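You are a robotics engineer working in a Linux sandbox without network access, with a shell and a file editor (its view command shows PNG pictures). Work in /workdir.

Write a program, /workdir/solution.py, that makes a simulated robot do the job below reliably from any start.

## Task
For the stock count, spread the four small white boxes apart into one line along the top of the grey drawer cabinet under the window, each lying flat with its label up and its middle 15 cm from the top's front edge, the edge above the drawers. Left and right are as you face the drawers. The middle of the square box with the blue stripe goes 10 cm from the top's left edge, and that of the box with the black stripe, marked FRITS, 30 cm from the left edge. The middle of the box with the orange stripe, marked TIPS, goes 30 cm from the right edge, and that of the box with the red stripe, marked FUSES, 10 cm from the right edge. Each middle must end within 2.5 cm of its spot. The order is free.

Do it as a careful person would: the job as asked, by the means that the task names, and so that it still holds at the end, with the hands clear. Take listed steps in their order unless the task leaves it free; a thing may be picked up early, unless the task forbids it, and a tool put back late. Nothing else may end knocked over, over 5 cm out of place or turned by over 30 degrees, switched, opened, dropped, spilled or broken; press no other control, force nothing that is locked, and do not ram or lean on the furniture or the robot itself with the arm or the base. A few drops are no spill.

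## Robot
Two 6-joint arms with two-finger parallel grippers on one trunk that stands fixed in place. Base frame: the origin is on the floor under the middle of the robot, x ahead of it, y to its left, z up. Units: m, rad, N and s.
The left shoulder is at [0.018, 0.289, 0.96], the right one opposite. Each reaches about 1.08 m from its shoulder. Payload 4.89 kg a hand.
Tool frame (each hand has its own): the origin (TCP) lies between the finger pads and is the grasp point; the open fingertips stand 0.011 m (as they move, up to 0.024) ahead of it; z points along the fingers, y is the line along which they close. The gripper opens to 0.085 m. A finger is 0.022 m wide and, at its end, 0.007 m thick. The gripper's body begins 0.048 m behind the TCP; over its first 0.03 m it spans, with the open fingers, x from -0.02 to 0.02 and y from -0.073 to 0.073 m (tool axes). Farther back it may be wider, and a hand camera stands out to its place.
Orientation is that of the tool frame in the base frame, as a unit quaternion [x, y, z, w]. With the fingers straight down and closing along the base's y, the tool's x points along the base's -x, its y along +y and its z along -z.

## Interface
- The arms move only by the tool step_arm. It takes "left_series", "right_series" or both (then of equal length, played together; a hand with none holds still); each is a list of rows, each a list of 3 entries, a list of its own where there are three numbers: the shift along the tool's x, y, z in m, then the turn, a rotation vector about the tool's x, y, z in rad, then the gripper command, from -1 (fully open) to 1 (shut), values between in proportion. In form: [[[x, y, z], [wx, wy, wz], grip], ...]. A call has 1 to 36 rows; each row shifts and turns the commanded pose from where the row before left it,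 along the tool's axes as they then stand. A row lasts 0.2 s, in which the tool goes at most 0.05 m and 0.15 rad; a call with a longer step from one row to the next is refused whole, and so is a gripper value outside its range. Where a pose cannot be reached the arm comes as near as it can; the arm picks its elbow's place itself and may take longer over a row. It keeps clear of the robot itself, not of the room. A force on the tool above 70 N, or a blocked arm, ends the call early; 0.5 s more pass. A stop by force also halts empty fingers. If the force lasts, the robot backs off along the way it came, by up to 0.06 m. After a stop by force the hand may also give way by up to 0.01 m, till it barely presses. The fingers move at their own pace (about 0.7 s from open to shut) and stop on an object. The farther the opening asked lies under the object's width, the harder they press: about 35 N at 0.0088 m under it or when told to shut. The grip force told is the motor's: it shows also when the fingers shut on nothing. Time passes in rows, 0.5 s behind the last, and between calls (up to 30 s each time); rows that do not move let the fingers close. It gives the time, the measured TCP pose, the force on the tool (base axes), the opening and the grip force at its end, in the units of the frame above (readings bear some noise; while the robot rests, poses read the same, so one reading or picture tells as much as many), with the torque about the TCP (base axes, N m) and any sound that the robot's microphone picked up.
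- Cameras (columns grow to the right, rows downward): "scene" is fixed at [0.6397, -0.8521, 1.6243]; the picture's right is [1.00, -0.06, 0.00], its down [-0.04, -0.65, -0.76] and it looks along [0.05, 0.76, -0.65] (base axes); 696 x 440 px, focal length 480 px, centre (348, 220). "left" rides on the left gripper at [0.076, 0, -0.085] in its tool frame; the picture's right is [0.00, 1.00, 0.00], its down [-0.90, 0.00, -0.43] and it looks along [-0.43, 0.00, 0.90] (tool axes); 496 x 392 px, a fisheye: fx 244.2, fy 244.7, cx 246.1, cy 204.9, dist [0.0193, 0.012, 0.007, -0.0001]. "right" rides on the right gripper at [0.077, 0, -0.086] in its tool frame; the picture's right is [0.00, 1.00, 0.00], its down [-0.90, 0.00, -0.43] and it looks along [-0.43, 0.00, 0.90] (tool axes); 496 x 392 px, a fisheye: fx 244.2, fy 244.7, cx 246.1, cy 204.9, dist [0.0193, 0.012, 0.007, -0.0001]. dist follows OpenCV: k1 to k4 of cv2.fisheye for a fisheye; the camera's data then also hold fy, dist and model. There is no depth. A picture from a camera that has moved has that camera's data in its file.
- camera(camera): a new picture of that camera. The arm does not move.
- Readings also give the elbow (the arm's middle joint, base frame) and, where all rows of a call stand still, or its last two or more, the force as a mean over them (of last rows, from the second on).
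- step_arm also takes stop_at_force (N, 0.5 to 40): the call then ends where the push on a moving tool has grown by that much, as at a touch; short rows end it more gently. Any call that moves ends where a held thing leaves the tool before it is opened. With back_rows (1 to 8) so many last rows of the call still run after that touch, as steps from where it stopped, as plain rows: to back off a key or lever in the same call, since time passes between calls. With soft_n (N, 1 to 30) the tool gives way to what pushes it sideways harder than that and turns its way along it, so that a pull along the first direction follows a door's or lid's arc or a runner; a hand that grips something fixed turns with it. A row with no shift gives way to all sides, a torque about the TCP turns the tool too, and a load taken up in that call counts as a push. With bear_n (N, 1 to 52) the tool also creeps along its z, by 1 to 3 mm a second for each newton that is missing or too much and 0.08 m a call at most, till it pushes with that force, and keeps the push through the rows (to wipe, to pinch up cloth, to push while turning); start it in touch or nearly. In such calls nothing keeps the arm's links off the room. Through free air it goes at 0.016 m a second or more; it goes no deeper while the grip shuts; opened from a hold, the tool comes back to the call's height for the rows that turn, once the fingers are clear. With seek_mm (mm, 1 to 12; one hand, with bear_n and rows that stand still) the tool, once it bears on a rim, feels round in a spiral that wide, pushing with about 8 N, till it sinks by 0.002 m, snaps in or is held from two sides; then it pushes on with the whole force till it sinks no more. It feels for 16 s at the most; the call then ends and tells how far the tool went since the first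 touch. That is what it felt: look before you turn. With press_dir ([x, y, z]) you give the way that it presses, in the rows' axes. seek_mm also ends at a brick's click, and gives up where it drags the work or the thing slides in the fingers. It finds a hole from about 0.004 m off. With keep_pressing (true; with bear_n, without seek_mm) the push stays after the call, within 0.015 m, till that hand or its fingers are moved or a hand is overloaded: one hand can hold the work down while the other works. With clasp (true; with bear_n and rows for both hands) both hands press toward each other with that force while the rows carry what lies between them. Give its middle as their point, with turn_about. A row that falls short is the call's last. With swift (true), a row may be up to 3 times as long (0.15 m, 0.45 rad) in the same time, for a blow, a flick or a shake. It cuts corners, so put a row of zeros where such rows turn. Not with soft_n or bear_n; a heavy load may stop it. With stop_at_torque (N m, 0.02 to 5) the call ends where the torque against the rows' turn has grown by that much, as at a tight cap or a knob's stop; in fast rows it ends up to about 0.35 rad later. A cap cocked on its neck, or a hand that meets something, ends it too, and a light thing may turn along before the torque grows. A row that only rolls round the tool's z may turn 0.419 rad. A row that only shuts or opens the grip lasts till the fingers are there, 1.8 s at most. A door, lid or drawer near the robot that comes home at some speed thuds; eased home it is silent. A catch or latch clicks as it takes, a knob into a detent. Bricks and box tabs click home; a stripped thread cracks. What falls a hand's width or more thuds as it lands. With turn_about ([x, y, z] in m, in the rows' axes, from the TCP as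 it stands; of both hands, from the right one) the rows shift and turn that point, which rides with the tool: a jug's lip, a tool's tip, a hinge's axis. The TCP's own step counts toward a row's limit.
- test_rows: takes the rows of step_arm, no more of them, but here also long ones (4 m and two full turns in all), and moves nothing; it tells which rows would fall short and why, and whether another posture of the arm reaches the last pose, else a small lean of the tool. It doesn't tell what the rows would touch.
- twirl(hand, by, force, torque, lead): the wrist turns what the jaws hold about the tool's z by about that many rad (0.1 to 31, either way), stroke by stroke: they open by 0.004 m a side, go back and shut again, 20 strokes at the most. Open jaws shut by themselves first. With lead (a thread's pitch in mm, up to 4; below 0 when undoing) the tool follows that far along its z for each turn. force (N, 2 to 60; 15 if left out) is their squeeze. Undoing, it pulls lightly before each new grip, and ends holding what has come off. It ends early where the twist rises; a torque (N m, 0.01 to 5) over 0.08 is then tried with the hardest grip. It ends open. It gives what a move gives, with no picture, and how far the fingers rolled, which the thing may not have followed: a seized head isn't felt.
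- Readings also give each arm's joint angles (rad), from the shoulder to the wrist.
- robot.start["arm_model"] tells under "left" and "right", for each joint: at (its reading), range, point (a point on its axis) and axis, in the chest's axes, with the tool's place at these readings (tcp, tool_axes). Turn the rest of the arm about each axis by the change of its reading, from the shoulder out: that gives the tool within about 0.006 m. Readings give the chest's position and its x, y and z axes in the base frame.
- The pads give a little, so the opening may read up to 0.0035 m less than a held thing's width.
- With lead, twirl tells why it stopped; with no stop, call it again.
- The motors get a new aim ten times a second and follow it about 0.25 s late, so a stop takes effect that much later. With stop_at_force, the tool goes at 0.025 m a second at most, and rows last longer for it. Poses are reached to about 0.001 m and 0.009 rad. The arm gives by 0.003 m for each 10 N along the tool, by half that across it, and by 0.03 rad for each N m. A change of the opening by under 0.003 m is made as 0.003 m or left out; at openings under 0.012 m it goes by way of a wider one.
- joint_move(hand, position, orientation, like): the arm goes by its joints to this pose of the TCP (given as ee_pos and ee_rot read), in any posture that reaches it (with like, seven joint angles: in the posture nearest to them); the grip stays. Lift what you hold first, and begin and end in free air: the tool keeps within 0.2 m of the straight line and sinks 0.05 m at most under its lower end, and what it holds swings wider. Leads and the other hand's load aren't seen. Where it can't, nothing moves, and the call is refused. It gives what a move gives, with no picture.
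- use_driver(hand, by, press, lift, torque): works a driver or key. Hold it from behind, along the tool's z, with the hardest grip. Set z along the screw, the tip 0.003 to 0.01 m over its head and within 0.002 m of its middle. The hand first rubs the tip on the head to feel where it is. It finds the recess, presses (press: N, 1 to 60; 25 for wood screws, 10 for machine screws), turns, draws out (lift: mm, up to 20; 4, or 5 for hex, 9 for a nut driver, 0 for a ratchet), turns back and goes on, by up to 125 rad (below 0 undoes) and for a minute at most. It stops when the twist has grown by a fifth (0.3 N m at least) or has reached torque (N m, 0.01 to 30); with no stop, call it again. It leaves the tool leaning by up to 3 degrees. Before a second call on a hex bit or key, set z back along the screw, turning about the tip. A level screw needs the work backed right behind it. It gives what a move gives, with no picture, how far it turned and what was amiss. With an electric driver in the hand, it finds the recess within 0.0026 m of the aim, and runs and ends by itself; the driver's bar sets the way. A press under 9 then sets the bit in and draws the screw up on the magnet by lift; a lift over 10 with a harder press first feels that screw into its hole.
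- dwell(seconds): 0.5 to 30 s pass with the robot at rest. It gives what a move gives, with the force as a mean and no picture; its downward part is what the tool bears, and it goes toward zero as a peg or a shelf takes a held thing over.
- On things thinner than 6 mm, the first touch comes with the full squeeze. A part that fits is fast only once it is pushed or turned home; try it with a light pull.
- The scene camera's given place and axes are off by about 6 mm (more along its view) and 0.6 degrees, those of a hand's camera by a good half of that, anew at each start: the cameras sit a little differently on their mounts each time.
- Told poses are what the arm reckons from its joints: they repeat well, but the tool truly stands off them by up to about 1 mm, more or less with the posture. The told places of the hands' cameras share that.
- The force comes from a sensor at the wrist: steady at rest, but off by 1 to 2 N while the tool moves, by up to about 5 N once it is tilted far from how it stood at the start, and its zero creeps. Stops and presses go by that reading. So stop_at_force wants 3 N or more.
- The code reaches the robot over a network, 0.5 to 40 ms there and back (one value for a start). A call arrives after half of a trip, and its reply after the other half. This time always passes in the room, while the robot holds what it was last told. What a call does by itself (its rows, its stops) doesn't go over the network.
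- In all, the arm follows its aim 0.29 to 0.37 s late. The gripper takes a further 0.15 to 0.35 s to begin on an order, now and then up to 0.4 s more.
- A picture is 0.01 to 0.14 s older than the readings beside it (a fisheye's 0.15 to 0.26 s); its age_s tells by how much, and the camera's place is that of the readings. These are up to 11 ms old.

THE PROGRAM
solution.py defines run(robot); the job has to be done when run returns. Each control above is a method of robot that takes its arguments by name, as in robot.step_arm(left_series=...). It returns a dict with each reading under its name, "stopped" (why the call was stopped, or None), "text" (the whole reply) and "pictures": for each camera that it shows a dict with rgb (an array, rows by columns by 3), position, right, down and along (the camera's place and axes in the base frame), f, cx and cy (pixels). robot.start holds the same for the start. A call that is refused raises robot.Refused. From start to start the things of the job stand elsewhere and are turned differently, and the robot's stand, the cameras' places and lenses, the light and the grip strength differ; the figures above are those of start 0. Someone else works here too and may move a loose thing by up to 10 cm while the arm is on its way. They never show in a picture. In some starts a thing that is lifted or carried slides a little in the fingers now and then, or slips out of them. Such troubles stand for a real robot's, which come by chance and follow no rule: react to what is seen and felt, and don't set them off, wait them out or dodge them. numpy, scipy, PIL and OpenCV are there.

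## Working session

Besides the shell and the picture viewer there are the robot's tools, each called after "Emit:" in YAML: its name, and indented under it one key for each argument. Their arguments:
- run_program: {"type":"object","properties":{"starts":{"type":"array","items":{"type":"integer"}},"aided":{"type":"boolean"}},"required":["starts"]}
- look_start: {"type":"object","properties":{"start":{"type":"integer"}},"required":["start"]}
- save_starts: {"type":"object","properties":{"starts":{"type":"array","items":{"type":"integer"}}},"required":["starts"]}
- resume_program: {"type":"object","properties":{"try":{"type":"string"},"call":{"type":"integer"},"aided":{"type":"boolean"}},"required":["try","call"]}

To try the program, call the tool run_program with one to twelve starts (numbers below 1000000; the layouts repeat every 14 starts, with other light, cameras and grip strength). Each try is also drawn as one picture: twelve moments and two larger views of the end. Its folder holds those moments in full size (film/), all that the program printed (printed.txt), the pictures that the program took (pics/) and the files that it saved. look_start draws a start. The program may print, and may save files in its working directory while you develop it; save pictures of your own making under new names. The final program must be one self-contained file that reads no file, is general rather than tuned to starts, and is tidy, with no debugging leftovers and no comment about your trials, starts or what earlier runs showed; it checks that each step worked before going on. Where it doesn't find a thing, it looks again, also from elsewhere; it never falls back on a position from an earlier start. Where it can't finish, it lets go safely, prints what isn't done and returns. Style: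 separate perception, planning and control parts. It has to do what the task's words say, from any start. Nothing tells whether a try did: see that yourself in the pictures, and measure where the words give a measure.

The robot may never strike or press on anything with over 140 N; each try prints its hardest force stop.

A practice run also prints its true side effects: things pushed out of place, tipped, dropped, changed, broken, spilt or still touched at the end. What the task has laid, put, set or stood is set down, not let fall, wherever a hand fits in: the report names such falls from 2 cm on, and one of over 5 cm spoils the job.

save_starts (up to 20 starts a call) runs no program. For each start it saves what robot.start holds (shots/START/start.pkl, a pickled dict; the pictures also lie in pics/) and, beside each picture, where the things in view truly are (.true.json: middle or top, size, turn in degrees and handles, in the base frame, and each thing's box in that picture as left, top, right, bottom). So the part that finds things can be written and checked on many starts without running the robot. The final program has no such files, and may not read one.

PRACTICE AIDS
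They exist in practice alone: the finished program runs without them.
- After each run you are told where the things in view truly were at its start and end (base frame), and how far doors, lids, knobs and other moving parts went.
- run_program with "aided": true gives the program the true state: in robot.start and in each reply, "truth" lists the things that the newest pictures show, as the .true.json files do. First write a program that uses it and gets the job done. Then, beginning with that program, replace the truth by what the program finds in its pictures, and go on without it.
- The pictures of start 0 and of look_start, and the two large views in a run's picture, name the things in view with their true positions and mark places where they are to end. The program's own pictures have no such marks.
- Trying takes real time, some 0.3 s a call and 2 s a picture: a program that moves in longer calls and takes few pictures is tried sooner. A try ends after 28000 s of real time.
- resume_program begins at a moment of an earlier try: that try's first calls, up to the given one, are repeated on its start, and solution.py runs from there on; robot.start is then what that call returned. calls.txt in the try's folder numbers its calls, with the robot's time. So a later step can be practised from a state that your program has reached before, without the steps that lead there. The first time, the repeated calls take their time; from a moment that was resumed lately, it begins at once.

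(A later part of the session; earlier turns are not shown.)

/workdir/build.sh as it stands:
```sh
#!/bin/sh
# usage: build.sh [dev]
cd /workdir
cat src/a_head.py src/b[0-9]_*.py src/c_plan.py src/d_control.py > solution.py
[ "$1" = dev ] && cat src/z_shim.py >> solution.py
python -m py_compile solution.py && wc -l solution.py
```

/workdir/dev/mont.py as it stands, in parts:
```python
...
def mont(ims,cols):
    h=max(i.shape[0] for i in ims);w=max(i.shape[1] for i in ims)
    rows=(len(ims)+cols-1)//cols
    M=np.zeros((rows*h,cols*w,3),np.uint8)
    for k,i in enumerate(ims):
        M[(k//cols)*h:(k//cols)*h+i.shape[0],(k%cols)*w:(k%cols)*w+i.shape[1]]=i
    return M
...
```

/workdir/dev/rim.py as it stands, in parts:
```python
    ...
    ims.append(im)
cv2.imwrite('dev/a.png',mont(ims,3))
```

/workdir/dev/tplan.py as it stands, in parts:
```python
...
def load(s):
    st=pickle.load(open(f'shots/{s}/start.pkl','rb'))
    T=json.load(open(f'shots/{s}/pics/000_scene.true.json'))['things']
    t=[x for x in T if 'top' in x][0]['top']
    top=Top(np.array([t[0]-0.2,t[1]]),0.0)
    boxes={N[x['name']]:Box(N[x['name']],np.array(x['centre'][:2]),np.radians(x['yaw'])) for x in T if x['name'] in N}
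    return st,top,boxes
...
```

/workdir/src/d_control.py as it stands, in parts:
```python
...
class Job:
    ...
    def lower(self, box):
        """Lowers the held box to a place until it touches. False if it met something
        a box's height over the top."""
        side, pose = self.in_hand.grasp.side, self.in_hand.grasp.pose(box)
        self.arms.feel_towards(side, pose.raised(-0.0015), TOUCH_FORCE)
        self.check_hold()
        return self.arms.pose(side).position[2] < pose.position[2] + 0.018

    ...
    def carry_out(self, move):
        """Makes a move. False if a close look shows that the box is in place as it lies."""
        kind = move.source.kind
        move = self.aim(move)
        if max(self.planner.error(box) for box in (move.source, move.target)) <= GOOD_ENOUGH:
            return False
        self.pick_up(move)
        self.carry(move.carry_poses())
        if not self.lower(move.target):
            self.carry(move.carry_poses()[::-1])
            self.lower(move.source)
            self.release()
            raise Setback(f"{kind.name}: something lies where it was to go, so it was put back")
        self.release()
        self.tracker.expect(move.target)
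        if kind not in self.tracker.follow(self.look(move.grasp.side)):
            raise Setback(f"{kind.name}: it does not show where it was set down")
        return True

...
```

Emit:
run_program:
  starts: [870101,870102,870103,870104,870105,870106,870107,870108,870109,870110,870111,870112]

```text
start 870101: the program ran to its end; ended at 177 s after 97 calls; force stops 0; side effects: none; picture: runs/017_start870101/film.png
truly, at the start (base frame, m): membrane box middle [0.843, -0.062, 0.945], turned 152.0 degrees; archive cabinet top top [0.816, 0.0, 0.93], turned -90.0 degrees; fuses box middle [0.87, 0.051, 0.942], turned 120.0 degrees; frits box middle [0.738, -0.04, 0.942], turned 180.0 degrees; tips box middle [0.738, 0.04, 0.942], turned 180.0 degrees
truly, at the end (base frame, m): membrane box middle [0.761, 0.301, 0.945], turned -180.0 degrees; archive cabinet top top [0.816, 0.0, 0.93], turned -90.0 degrees; fuses box middle [0.759, -0.299, 0.942], turned 90.0 degrees; frits box middle [0.759, 0.101, 0.942], turned 180.0 degrees; tips box middle [0.76, -0.099, 0.942], turned -180.0 degrees
truly, parts that move: archive jan drawer slides from 0 (shut) to 300 (open) mm: 0 at the start, 0 to 0 on the way, 0 at the end; archive jul drawer slides from 0 (shut) to 300 (open) mm: 0 at the start, 0 to 0 on the way, 0 at the end; archive feb drawer slides from 0 (shut) to 300 (open) mm: 0 at the start, 0 to 0 on the way, 0 at the end; archive aug drawer slides from 0 (shut) to 300 (open) mm: 0 at the start, 0 to 0 on the way, 0 at the end
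TIPS: it slipped out of the fingers; looking again.
TIPS: it slipped out of the fingers; looking again.
Done: MEMBRANES lies 0.2 cm from its spot.
Done: FRITS lies 0.1 cm from its spot.
Done: TIPS lies 0.0 cm from its spot.
Done: FUSES lies 0.0 cm from its spot.

start 870102: the program ran to its end; ended at 146 s after 76 calls; force stops 0; side effects: none; picture: runs/017_start870102/film.png
truly, at the start (base frame, m): membrane box middle [0.915, -0.116, 0.945], turned 153.0 degrees; archive cabinet top top [0.866, -0.05, 0.93], turned -90.0 degrees; fuses box middle [0.918, 0.004, 0.942], turned -94.0 degrees; frits box middle [0.795, -0.098, 0.942], turned 108.0 degrees; tips box middle [0.826, -0.01, 0.942], turned 180.0 degrees; archive jul drawer middle [0.772, -0.247, 0.829], slid to 0.0 (shut 0.0, open 0.3)
truly, at the end (base frame, m): membrane box middle [0.808, 0.248, 0.945], turned 180.0 degrees; archive cabinet top top [0.866, -0.05, 0.93], turned -90.0 degrees; fuses box middle [0.808, -0.351, 0.942], turned -90.0 degrees; frits box middle [0.807, 0.048, 0.942], turned 180.0 degrees; tips box middle [0.809, -0.152, 0.942], turned 179.0 degrees
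truly, parts that move: archive jul drawer slides from 0 (shut) to 300 (open) mm: 0 at the start, 0 to 0 on the way, 0 at the end; archive jan drawer slides from 0 (shut) to 300 (open) mm: 0 at the start, 0 to 0 on the way, 0 at the end; archive aug drawer slides from 0 (shut) to 300 (open) mm: 0 at the start, 0 to 0 on the way, 0 at the end; archive feb drawer slides from 0 (shut) to 300 (open) mm: 0 at the start, 0 to 0 on the way, 0 at the end; archive sep drawer slides from 0 (shut) to 300 (open) mm: 0 at the start, 0 to 0 on the way, 0 at the end; archive mar drawer slides from 0 (shut) to 300 (open) mm: 0 at the start, 0 to 0 on the way, 0 at the end
Done: MEMBRANES lies 0.1 cm from its spot.
Done: FRITS lies 0.1 cm from its spot.
Done: TIPS lies 0.2 cm from its spot.
Done: FUSES lies 0.2 cm from its spot.

start 870103: the program ran to its end; ended at 154 s after 81 calls; force stops 0; side effects: none; picture: runs/017_start870103/film.png
truly, at the start (base frame, m): membrane box middle [0.912, -0.112, 0.945], turned -9.0 degrees; archive cabinet top top [0.866, -0.05, 0.93], turned -90.0 degrees; fuses box middle [0.929, -0.003, 0.942], turned 74.0 degrees; frits box middle [0.794, -0.09, 0.942], turned 180.0 degrees; tips box middle [0.794, -0.01, 0.942], turned 180.0 degrees; archive jul drawer middle [0.772, -0.247, 0.829], slid to 0.0 (shut 0.0, open 0.3)
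truly, at the end (base frame, m): membrane box middle [0.808, 0.254, 0.945], turned 0.0 degrees; archive cabinet top top [0.866, -0.05, 0.93], turned -90.0 degrees; fuses box middle [0.808, -0.347, 0.942], turned 90.0 degrees; frits box middle [0.807, 0.054, 0.942], turned -180.0 degrees; tips box middle [0.808, -0.146, 0.942], turned -180.0 degrees
truly, parts that move: archive jul drawer slides from 0 (shut) to 300 (open) mm: 0 at the start, 0 to 0 on the way, 0 at the end; archive jan drawer slides from 0 (shut) to 300 (open) mm: 0 at the start, 0 to 0 on the way, 0 at the end; archive aug drawer slides from 0 (shut) to 300 (open) mm: 0 at the start, 0 to 0 on the way, 0 at the end; archive feb drawer slides from 0 (shut) to 300 (open) mm: 0 at the start, 0 to 0 on the way, 0 at the end; archive sep drawer slides from 0 (shut) to 300 (open) mm: 0 at the start, 0 to 0 on the way, 0 at the end; archive mar drawer slides from 0 (shut) to 300 (open) mm: 0 at the start, 0 to 0 on the way, 0 at the end
FRITS: it slipped out of the fingers; looking again.
Done: MEMBRANES lies 0.1 cm from its spot.
Done: FRITS lies 0.1 cm from its spot.
Done: TIPS lies 0.1 cm from its spot.
Done: FUSES lies 0.2 cm from its spot.

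start 870104: the program ran to its end; ended at 132 s after 74 calls; force stops 0; side effects: none; picture: runs/017_start870104/film.png
truly, at the start (base frame, m): membrane box middle [0.921, -0.081, 0.945], turned 180.0 degrees; archive cabinet top top [0.866, -0.05, 0.93], turned -90.0 degrees; fuses box middle [0.921, 0.019, 0.942], turned 180.0 degrees; frits box middle [0.797, -0.085, 0.942], turned -164.0 degrees; tips box middle [0.806, 0.009, 0.942], turned 180.0 degrees
truly, at the end (base frame, m): membrane box middle [0.808, 0.244, 0.945], turned -125.0 degrees; archive cabinet top top [0.866, -0.05, 0.93], turned -90.0 degrees; fuses box middle [0.808, -0.353, 0.942], turned 180.0 degrees; frits box middle [0.809, 0.047, 0.942], turned -180.0 degrees; tips box middle [0.809, -0.153, 0.942], turned -180.0 degrees
truly, parts that move: archive jul drawer slides from 0 (shut) to 300 (open) mm: 0 at the start, 0 to 0 on the way, 0 at the end; archive jan drawer slides from 0 (shut) to 300 (open) mm: 0 at the start, 0 to 0 on the way, 0 at the end; archive aug drawer slides from 0 (shut) to 300 (open) mm: 0 at the start, 0 to 0 on the way, 0 at the end; archive feb drawer slides from 0 (shut) to 300 (open) mm: 0 at the start, 0 to 0 on the way, 0 at the end; archive sep drawer slides from 0 (shut) to 300 (open) mm: 0 at the start, 0 to 0 on the way, 0 at the end; archive mar drawer slides from 0 (shut) to 300 (open) mm: 0 at the start, 0 to 0 on the way, 0 at the end
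Done: MEMBRANES lies 0.1 cm from its spot.
Done: FRITS lies 0.2 cm from its spot.
Done: TIPS lies 0.1 cm from its spot.
Done: FUSES lies 0.2 cm from its spot.

start 870105: the program ran to its end; ended at 252 s after 138 calls; force stops 0; side effects: none; picture: runs/017_start870105/film.png
truly, at the start (base frame, m): membrane box middle [0.929, -0.086, 0.945], turned -23.0 degrees; archive cabinet top top [0.866, -0.05, 0.93], turned -90.0 degrees; fuses box middle [0.906, 0.0, 0.942], turned 180.0 degrees; frits box middle [0.791, -0.09, 0.942], turned 180.0 degrees; tips box middle [0.81, -0.01, 0.942], turned 166.0 degrees; archive jul drawer middle [0.772, -0.247, 0.829], slid to 0.0 (shut 0.0, open 0.3)
truly, at the end (base frame, m): membrane box middle [0.81, 0.249, 0.945], turned 0.0 degrees; archive cabinet top top [0.866, -0.05, 0.93], turned -90.0 degrees; fuses box middle [0.811, -0.351, 0.942], turned -180.0 degrees; frits box middle [0.81, 0.049, 0.942], turned 180.0 degrees; tips box middle [0.809, -0.153, 0.942], turned -180.0 degrees
truly, parts that move: archive jul drawer slides from 0 (shut) to 300 (open) mm: 0 at the start, 0 to 0 on the way, 0 at the end; archive jan drawer slides from 0 (shut) to 300 (open) mm: 0 at the start, 0 to 0 on the way, 0 at the end; archive feb drawer slides from 0 (shut) to 300 (open) mm: 0 at the start, 0 to 0 on the way, 0 at the end; archive aug drawer slides from 0 (shut) to 300 (open) mm: 0 at the start, 0 to 0 on the way, 0 at the end; archive mar drawer slides from 0 (shut) to 300 (open) mm: 0 at the start, 0 to 0 on the way, 0 at the end; archive sep drawer slides from 0 (shut) to 300 (open) mm: 0 at the start, 0 to 0 on the way, 0 at the end
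FUSES: something lies where it was to go, so it was put back; looking again.
FUSES: it does not show where it was; looking again.
TIPS: it slipped out of the fingers; looking again.
TIPS: it slipped out of the fingers; looking again.
Done: MEMBRANES lies 0.1 cm from its spot.
Done: FRITS lies 0.2 cm from its spot.
Done: TIPS lies 0.2 cm from its spot.
Done: FUSES lies 0.3 cm from its spot.

start 870106: the program ran to its end; ended at 151 s after 82 calls; force stops 0; side effects: none; picture: runs/017_start870106/film.png
truly, at the start (base frame, m): membrane box middle [0.859, -0.145, 0.945], turned 173.0 degrees; archive cabinet top top [0.816, -0.1, 0.93], turned -90.0 degrees; fuses box middle [0.876, -0.051, 0.942], turned -16.0 degrees; frits box middle [0.756, -0.156, 0.942], turned -180.0 degrees; tips box middle [0.762, -0.059, 0.942], turned 37.0 degrees; archive jan drawer middle [0.722, 0.097, 0.829], slid to 0.0 (shut 0.0, open 0.3)
truly, at the end (base frame, m): membrane box middle [0.761, 0.201, 0.945], turned -180.0 degrees; archive cabinet top top [0.816, -0.1, 0.93], turned -90.0 degrees; fuses box middle [0.757, -0.399, 0.942], turned 0.0 degrees; frits box middle [0.757, 0.001, 0.942], turned -180.0 degrees; tips box middle [0.758, -0.2, 0.942], turned -1.0 degrees
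truly, parts that move: archive jan drawer slides from 0 (shut) to 300 (open) mm: 0 at the start, 0 to 0 on the way, 0 at the end; archive jul drawer slides from 0 (shut) to 300 (open) mm: 0 at the start, 0 to 0 on the way, 0 at the end; archive aug drawer slides from 0 (shut) to 300 (open) mm: 0 at the start, 0 to 0 on the way, 0 at the end; archive feb drawer slides from 0 (shut) to 300 (open) mm: 0 at the start, 0 to 0 on the way, 0 at the end; archive sep drawer slides from 0 (shut) to 300 (open) mm: 0 at the start, 0 to 0 on the way, 0 at the end; archive mar drawer slides from 0 (shut) to 300 (open) mm: 0 at the start, 0 to 0 on the way, 0 at the end
FUSES: it does not show where it was; looking again.
Done: MEMBRANES lies 0.1 cm from its spot.
Done: FRITS lies 0.1 cm from its spot.
Done: TIPS lies 0.1 cm from its spot.
Done: FUSES lies 0.1 cm from its spot.

start 870107: the program ran to its end; ended at 274 s after 152 calls; force stops 0; side effects: none; picture: runs/017_start870107/film.png
truly, at the start (base frame, m): membrane box middle [0.885, -0.045, 0.945], turned -157.0 degrees; archive cabinet top top [0.816, 0.0, 0.93], turned -90.0 degrees; fuses box middle [0.871, 0.063, 0.942], turned -180.0 degrees; frits box middle [0.756, -0.046, 0.942], turned 117.0 degrees; tips box middle [0.771, 0.052, 0.942], turned -139.0 degrees; archive jan drawer middle [0.722, 0.197, 0.829], slid to 0.0 (shut 0.0, open 0.3)
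truly, at the end (base frame, m): membrane box middle [0.758, 0.3, 0.945], turned -90.0 degrees; archive cabinet top top [0.816, 0.0, 0.93], turned -90.0 degrees; fuses box middle [0.761, -0.299, 0.942], turned -180.0 degrees; frits box middle [0.758, 0.1, 0.942], turned -180.0 degrees; tips box middle [0.76, -0.1, 0.942], turned -180.0 degrees
truly, parts that move: archive jan drawer slides from 0 (shut) to 300 (open) mm: 0 at the start, 0 to 0 on the way, 0 at the end; archive jul drawer slides from 0 (shut) to 300 (open) mm: 0 at the start, 0 to 0 on the way, 0 at the end; archive feb drawer slides from 0 (shut) to 300 (open) mm: 0 at the start, 0 to 0 on the way, 0 at the end; archive aug drawer slides from 0 (shut) to 300 (open) mm: 0 at the start, 0 to 0 on the way, 0 at the end; archive mar drawer slides from 0 (shut) to 300 (open) mm: 0 at the start, 0 to 0 on the way, 0 at the end; archive sep drawer slides from 0 (shut) to 300 (open) mm: 0 at the start, 0 to 0 on the way, 0 at the end
FRITS: it slipped out of the fingers; looking again.
FUSES: it slipped out of the fingers; looking again.
FUSES: it does not show between the fingers; looking again.
MEMBRANES: it slipped out of the fingers; looking again.
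TIPS: it slipped out of the fingers; looking again.
Done: MEMBRANES lies 0.1 cm from its spot.
Done: FRITS lies 0.1 cm from its spot.
Done: TIPS lies 0.2 cm from its spot.
Done: FUSES lies 0.1 cm from its spot.

start 870108: the program ran to its end; ended at 168 s after 91 calls; force stops 0; side effects: none; picture: runs/017_start870108/film.png
truly, at the start (base frame, m): membrane box middle [0.862, -0.064, 0.945], turned 7.0 degrees; archive cabinet top top [0.816, 0.0, 0.93], turned -90.0 degrees; fuses box middle [0.891, 0.037, 0.942], turned 119.0 degrees; frits box middle [0.756, -0.04, 0.942], turned -180.0 degrees; tips box middle [0.756, 0.04, 0.942], turned -180.0 degrees; archive jan drawer middle [0.722, 0.197, 0.829], slid to 0.0 (shut 0.0, open 0.3); archive jul drawer middle [0.722, -0.197, 0.829], slid to 0.0 (shut 0.0, open 0.3)
truly, at the end (base frame, m): membrane box middle [0.758, 0.3, 0.945], turned 0.0 degrees; archive cabinet top top [0.816, 0.0, 0.93], turned -90.0 degrees; fuses box middle [0.76, -0.301, 0.942], turned 90.0 degrees; frits box middle [0.759, 0.1, 0.942], turned -180.0 degrees; tips box middle [0.758, -0.1, 0.942], turned 180.0 degrees
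truly, parts that move: archive jan drawer slides from 0 (shut) to 300 (open) mm: 0 at the start, 0 to 0 on the way, 0 at the end; archive jul drawer slides from 0 (shut) to 300 (open) mm: 0 at the start, 0 to 0 on the way, 0 at the end; archive aug drawer slides from 0 (shut) to 300 (open) mm: 0 at the start, 0 to 0 on the way, 0 at the end; archive feb drawer slides from 0 (shut) to 300 (open) mm: 0 at the start, 0 to 0 on the way, 0 at the end; archive sep drawer slides from 0 (shut) to 300 (open) mm: 0 at the start, 0 to 0 on the way, 0 at the end; archive mar drawer slides from 0 (shut) to 300 (open) mm: 0 at the start, 0 to 0 on the way, 0 at the end
FRITS: it slipped out of the fingers; looking again.
Done: MEMBRANES lies 0.0 cm from its spot.
Done: FRITS lies 0.1 cm from its spot.
Done: TIPS lies 0.1 cm from its spot.
Done: FUSES lies 0.1 cm from its spot.

start 870109: the program ran to its end; ended at 191 s after 103 calls; force stops 0; side effects: none; picture: runs/017_start870109/film.png
truly, at the start (base frame, m): membrane box middle [0.871, -0.05, 0.945], turned 180.0 degrees; archive cabinet top top [0.816, 0.0, 0.93], turned -90.0 degrees; fuses box middle [0.871, 0.05, 0.942], turned 180.0 degrees; frits box middle [0.765, -0.048, 0.942], turned -82.0 degrees; tips box middle [0.756, 0.04, 0.942], turned 180.0 degrees; archive jan drawer middle [0.723, 0.197, 0.829], slid to 0.0 (shut 0.0, open 0.3)
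truly, at the end (base frame, m): membrane box middle [0.757, 0.295, 0.945], turned 180.0 degrees; archive cabinet top top [0.816, 0.0, 0.93], turned -90.0 degrees; fuses box middle [0.756, -0.305, 0.942], turned 180.0 degrees; frits box middle [0.759, 0.096, 0.942], turned 0.0 degrees; tips box middle [0.756, -0.105, 0.942], turned -180.0 degrees
truly, parts that move: archive jan drawer slides from 0 (shut) to 300 (open) mm: 0 at the start, 0 to 0 on the way, 0 at the end; archive jul drawer slides from 0 (shut) to 300 (open) mm: 0 at the start, 0 to 0 on the way, 0 at the end; archive aug drawer slides from 0 (shut) to 300 (open) mm: 0 at the start, 0 to 0 on the way, 0 at the end; archive feb drawer slides from 0 (shut) to 300 (open) mm: 0 at the start, 0 to 0 on the way, 0 at the end; archive sep drawer slides from 0 (shut) to 300 (open) mm: 0 at the start, 0 to 0 on the way, 0 at the end; archive mar drawer slides from 0 (shut) to 300 (open) mm: 0 at the start, 0 to 0 on the way, 0 at the end
TIPS: it does not show between the fingers; looking again.
FUSES: it slipped out of the fingers; looking again.
Done: MEMBRANES lies 0.0 cm from its spot.
Done: FRITS lies 0.2 cm from its spot.
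Done: TIPS lies 0.2 cm from its spot.
Done: FUSES lies 0.7 cm from its spot.

start 870110: the program ran to its end; ended at 139 s after 76 calls; force stops 0; side effects: none; picture: runs/017_start870110/film.png
truly, at the start (base frame, m): membrane box middle [0.877, -0.113, 0.945], turned -129.0 degrees; archive cabinet top top [0.816, -0.05, 0.93], turned -90.0 degrees; fuses box middle [0.844, 0.01, 0.942], turned 150.0 degrees; frits box middle [0.738, -0.09, 0.942], turned 180.0 degrees; tips box middle [0.738, -0.01, 0.942], turned 180.0 degrees; archive jul drawer middle [0.722, -0.247, 0.829], slid to 0.0 (shut 0.0, open 0.3)
truly, at the end (base frame, m): membrane box middle [0.759, 0.251, 0.945], turned -91.0 degrees; archive cabinet top top [0.816, -0.05, 0.93], turned -90.0 degrees; fuses box middle [0.758, -0.349, 0.942], turned -179.0 degrees; frits box middle [0.759, 0.051, 0.942], turned -180.0 degrees; tips box middle [0.76, -0.148, 0.942], turned -180.0 degrees
truly, parts that move: archive jul drawer slides from 0 (shut) to 300 (open) mm: 0 at the start, 0 to 0 on the way, 0 at the end; archive jan drawer slides from 0 (shut) to 300 (open) mm: 0 at the start, 0 to 0 on the way, 0 at the end; archive aug drawer slides from 0 (shut) to 300 (open) mm: 0 at the start, 0 to 0 on the way, 0 at the end; archive feb drawer slides from 0 (shut) to 300 (open) mm: 0 at the start, 0 to 0 on the way, 0 at the end; archive sep drawer slides from 0 (shut) to 300 (open) mm: 0 at the start, 0 to 0 on the way, 0 at the end; archive mar drawer slides from 0 (shut) to 300 (open) mm: 0 at the start, 0 to 0 on the way, 0 at the end
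Done: MEMBRANES lies 0.1 cm from its spot.
Done: FRITS lies 0.1 cm from its spot.
Done: TIPS lies 0.2 cm from its spot.
Done: FUSES lies 0.1 cm from its spot.

start 870111: the program ran to its end; ended at 137 s after 76 calls; force stops 0; side effects: none; picture: runs/017_start870111/film.png
truly, at the start (base frame, m): membrane box middle [0.878, -0.043, 0.945], turned -14.0 degrees; archive cabinet top top [0.816, 0.0, 0.93], turned -90.0 degrees; fuses box middle [0.871, 0.068, 0.942], turned 180.0 degrees; frits box middle [0.756, -0.022, 0.942], turned 180.0 degrees; tips box middle [0.756, 0.058, 0.942], turned 180.0 degrees; archive jan drawer middle [0.723, 0.197, 0.829], slid to 0.0 (shut 0.0, open 0.3); archive jul drawer middle [0.722, -0.197, 0.829], slid to 0.0 (shut 0.0, open 0.3)
truly, at the end (base frame, m): membrane box middle [0.76, 0.301, 0.945], turned 0.0 degrees; archive cabinet top top [0.816, 0.0, 0.93], turned -90.0 degrees; fuses box middle [0.76, -0.298, 0.942], turned 180.0 degrees; frits box middle [0.761, 0.102, 0.942], turned 180.0 degrees; tips box middle [0.76, -0.099, 0.942], turned -180.0 degrees
truly, parts that move: archive jan drawer slides from 0 (shut) to 300 (open) mm: 0 at the start, 0 to 0 on the way, 0 at the end; archive jul drawer slides from 0 (shut) to 300 (open) mm: 0 at the start, 0 to 0 on the way, 0 at the end; archive feb drawer slides from 0 (shut) to 300 (open) mm: 0 at the start, 0 to 0 on the way, 0 at the end; archive aug drawer slides from 0 (shut) to 300 (open) mm: 0 at the start, 0 to 0 on the way, 0 at the end; archive mar drawer slides from 0 (shut) to 300 (open) mm: 0 at the start, 0 to 0 on the way, 0 at the end; archive sep drawer slides from 0 (shut) to 300 (open) mm: 0 at the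 start, 0 to 0 on the way, 0 at the end
Done: MEMBRANES lies 0.0 cm from its spot.
Done: FRITS lies 0.1 cm from its spot.
Done: TIPS lies 0.0 cm from its spot.
Done: FUSES lies 0.0 cm from its spot.

start 870112: the program ran to its end; ended at 161 s after 88 calls; force stops 0; side effects: none; picture: runs/017_start870112/film.png
truly, at the start (base frame, m): membrane box middle [0.87, -0.056, 0.945], turned -89.0 degrees; archive cabinet top top [0.816, 0.0, 0.93], turned -90.0 degrees; fuses box middle [0.872, 0.043, 0.942], turned -25.0 degrees; frits box middle [0.739, -0.04, 0.942], turned 180.0 degrees; tips box middle [0.739, 0.04, 0.942], turned 180.0 degrees; archive jul drawer middle [0.722, -0.197, 0.829], slid to 0.0 (shut 0.0, open 0.3)
truly, at the end (base frame, m): membrane box middle [0.759, 0.299, 0.945], turned -91.0 degrees; archive cabinet top top [0.816, 0.0, 0.93], turned -90.0 degrees; fuses box middle [0.758, -0.3, 0.942], turned 0.0 degrees; frits box middle [0.76, 0.099, 0.942], turned 180.0 degrees; tips box middle [0.758, -0.101, 0.942], turned 180.0 degrees
truly, parts that move: archive jul drawer slides from 0 (shut) to 300 (open) mm: 0 at the start, 0 to 0 on the way, 0 at the end; archive jan drawer slides from 0 (shut) to 300 (open) mm: 0 at the start, 0 to 0 on the way, 0 at the end; archive aug drawer slides from 0 (shut) to 300 (open) mm: 0 at the start, 0 to 0 on the way, 0 at the end; archive feb drawer slides from 0 (shut) to 300 (open) mm: 0 at the start, 0 to 0 on the way, 0 at the end; archive sep drawer slides from 0 (shut) to 300 (open) mm: 0 at the start, 0 to 0 on the way, 0 at the end; archive mar drawer slides from 0 (shut) to 300 (open) mm: 0 at the start, 0 to 0 on the way, 0 at the end
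FRITS: it does not show between the fingers; looking again.
Done: MEMBRANES lies 0.0 cm from its spot.
Done: FRITS lies 0.1 cm from its spot.
Done: TIPS lies 0.1 cm from its spot.
Done: FUSES lies 0.1 cm from its spot.
```

```bash
cd /workdir && d=runs/017_start870105; head -3 $d/calls.txt | cut -c1-260; grep -n "" $d/calls.txt | sed -n '28,72p' | cut -c1-170; ls $d/pics | grep -v json | tr '\n' ' '; ls $d/film
```

```text
1 3.9 s step_arm
2 3.9 s camera
3 4.0 s camera
28:28 46.5 s step_arm
29:29 49.7 s step_arm
30:30 51.3 s step_arm
31:31 53.1 s step_arm
32:32 53.1 s camera
33:33 57.1 s step_arm
34:34 58.4 s step_arm
35:35 62.6 s step_arm
36:36 62.6 s camera
37:37 63.8 s step_arm
38:38 67.8 s step_arm
39:39 67.8 s camera
40:40 69.7 s step_arm
41:41 71.1 s step_arm
42:42 75.6 s step_arm
43:43 77.3 s step_arm
44:44 78.3 s step_arm
45:45 82.7 s step_arm
46:46 84.6 s step_arm
47:47 86.2 s step_arm
48:48 88.0 s step_arm
49:49 90.5 s step_arm
50:50 93.7 s step_arm
51:51 93.7 s camera
52:52 93.7 s camera
53:53 97.4 s step_arm
54:54 97.4 s camera
55:55 101.9 s step_arm
56:56 103.1 s step_arm
57:57 103.2 s camera
58:58 106.0 s step_arm
59:59 109.2 s step_arm
60:60 109.2 s camera
61:61 109.2 s camera
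62:62 113.9 s step_arm
63:63 113.9 s camera
64:64 118.8 s step_arm
65:65 118.8 s camera
66:66 120.0 s step_arm
67:67 124.1 s step_arm
68:68 124.1 s camera
69:69 125.7 s step_arm
70:70 127.2 s step_arm
71:71 132.4 s step_arm
72:72 135.6 s step_arm
000_left.png 000_right.png 000_scene.png 002_left.png 003_right.png 006_left.png 007_right.png 009_scene.png 011_left.png 015_left.png 024_left.png 027_left.png 031_left.png 040_left.png 045_right.png 049_right.png 066_left.png 067_right.png 069_scene.png 073_right.png 077_left.png 078_right.png 080_scene.png 082_right.png 086_right.png 095_right.png 099_left.png 102_left.png 111_left.png 113_left.png 117_left.png 126_left.png 127_right.png 129_scene.png 131_left.png 134_left.png 144_left.png 145_right.png 147_scene.png 149_right.png 152_right.png 160_right.png 164_left.png 165_right.png 167_scene.png 00_0s.png
01_17s.png
02_41s.png
03_58s.png
04_76s.png
05_94s.png
06_114s.png
07_136s.png
08_165s.png
09_193s.png
10_235s.png
11_252s.png
```

```bash
cd /workdir && python - <<'EOF'
import cv2,json,numpy as np
from dev.mont import mont
d='runs/017_start870105/'
ims=[]
for f in ('pics/045_right.png','pics/049_right.png','film/04_76s.png','pics/067_right.png','pics/069_scene.png','pics/073_right.png'):
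    im=cv2.imread(d+f);s=392/im.shape[0];im=cv2.resize(im,None,fx=s,fy=s);cv2.putText(im,f,(5,20),0,0.6,(0,255,0),2);ims.append(im)
cv2.imwrite('dev/a.png',mont(ims,3))
for f in ('045_right','049_right'): print(json.load(open(d+'pics/'+f+'.json')))
EOF
```

```text
{'position': [0.7645, -0.0012, 1.0724], 'right': [0.0022, 1.0, 0.0014], 'down': [0.7025, -0.0025, 0.7117], 'along': [0.7117, -0.0006, -0.7025], 'f': 244.2, 'cx': 246.1, 'cy': 204.9, 'fy': 244.7, 'dist': [0.0193, 0.012, 0.007, -0.0001], 'model': 'fisheye', 'age_s': 0.217}
{'position': [0.7845, -0.0007, 1.0115], 'right': [0.0022, 1.0, -0.0072], 'down': [0.7017, 0.0036, 0.7125], 'along': [0.7125, -0.0066, -0.7017], 'f': 244.2, 'cx': 246.1, 'cy': 204.9, 'fy': 244.7, 'dist': [0.0193, 0.012, 0.007, -0.0001], 'model': 'fisheye', 'age_s': 0.212}
```

View /workdir/dev/a.png

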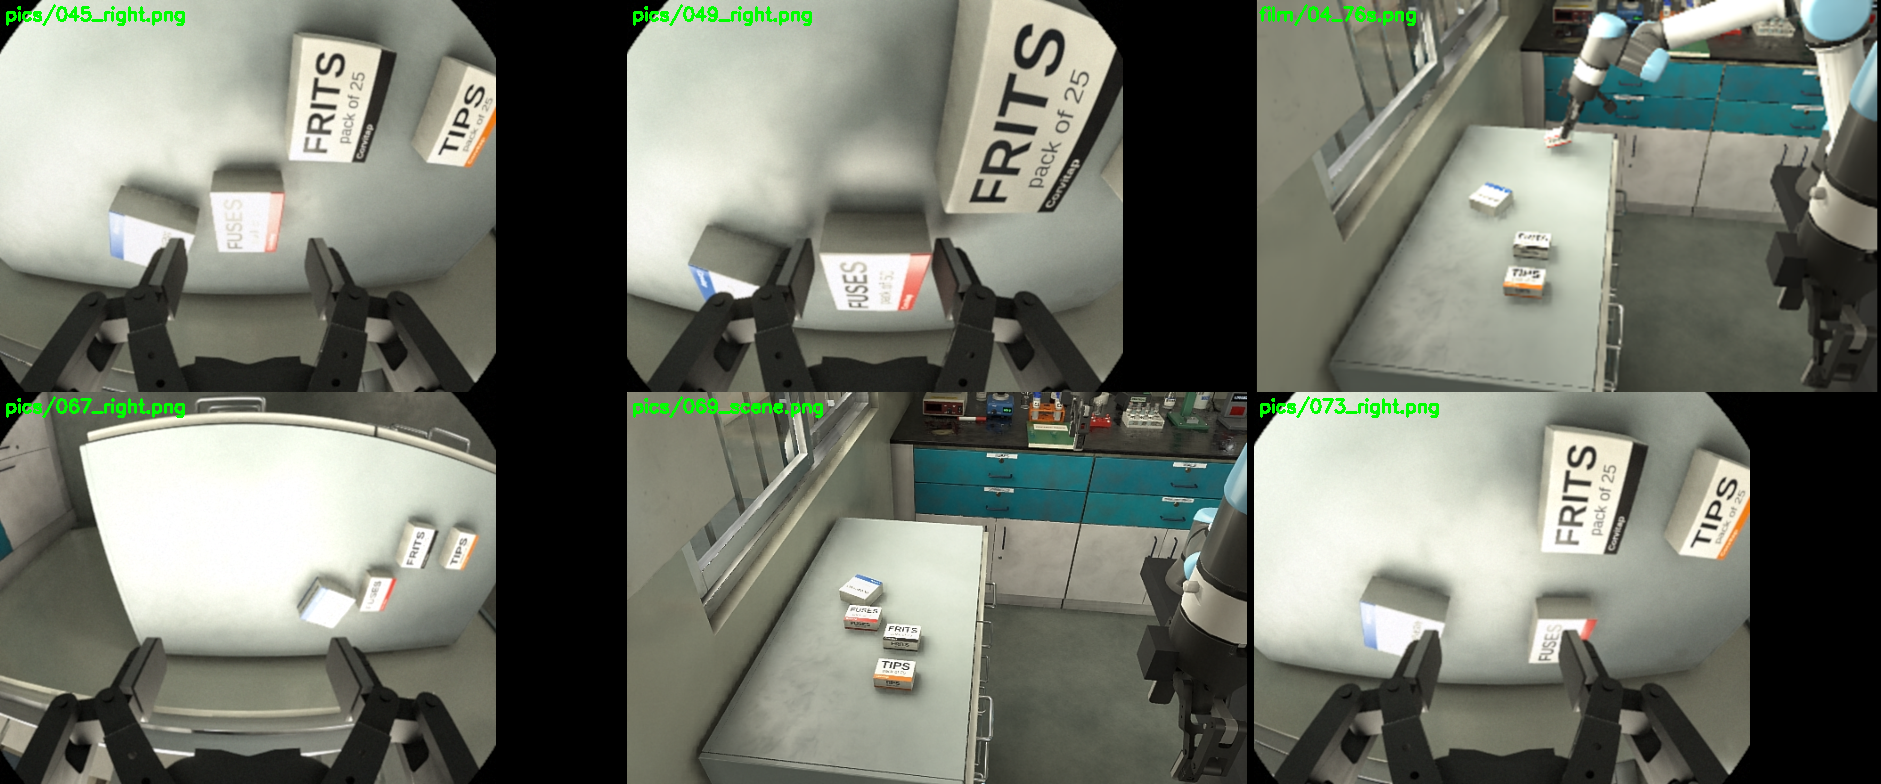

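```bash
cd /workdir && python - <<'EOF'
import cv2
im=cv2.imread('runs/017_start870105/film/04_76s.png');print(im.shape)
h,w=im.shape[:2];s=h/392
x0,y0=int(255*s),int(80*s)
cv2.imwrite('dev/a.png',cv2.resize(im[y0:y0+int(90*s),x0:x0+int(110*s)],None,fx=6,fy=6,interpolation=cv2.INTER_CUBIC))
EOF
grep -h "lower (" runs/00[89]_*/out.txt runs/012_*/out.txt | sed 's/.*array(\[//; s/\]))//' | awk -F, '{print $3+0}' | sort -n | awk '{a[NR]=$1} END{print NR, "median",a[int(NR/2)], "top:",a[NR-7],a[NR-6],a[NR-5],a[NR-4],a[NR-3],a[NR-2],a[NR-1],a[NR]}'
```

```text
(400, 640, 3)
131 median 0.3 top: 6.9 6.9 7.3 7.8 8.8 10.6 11.5 12.2
```

View /workdir/dev/a.png

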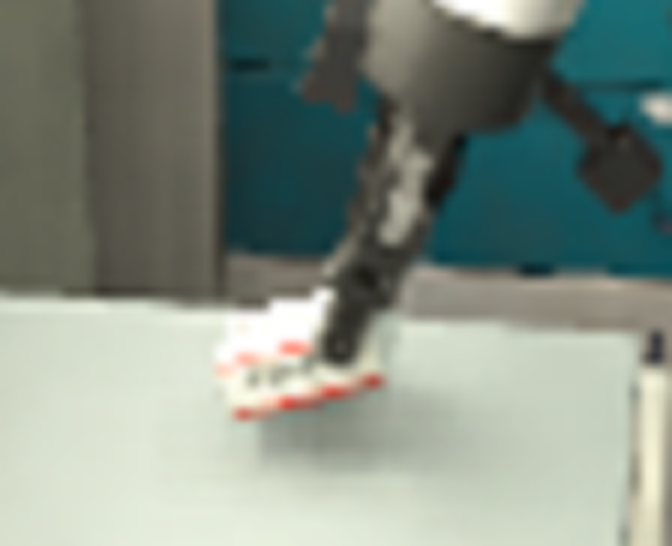

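```bash
cd /workdir && python - <<'EOF'
def sub(f,a,b):
    s=open(f).read(); assert s.count(a)==1,(f,a,s.count(a)); open(f,'w').write(s.replace(a,b))
sub('src/d_control.py','pose.position[2] + 0.018','pose.position[2] + 0.022')
sub('src/d_control.py','''f"{kind.name}: something lies where it was to go, so it was put back"''','''f"{kind.name}: it touched well above the top, so it was put back"''')
EOF
./build.sh; awk 'length>100' solution.py; grep -c "pickle\|open(\|truth" solution.py; for r in 014 015 016 017; do cat runs/${r}_*/printed.txt; done | grep -v "^Done" | sed 's/^[A-Z]*: //' | sort | uniq -c
```

```text
1220 solution.py
0
     10 it does not show between the fingers; looking again.
     13 it does not show where it was; looking again.
     40 it slipped out of the fingers; looking again.
      1 something lies where it was to go, so it was put back; looking again.
```

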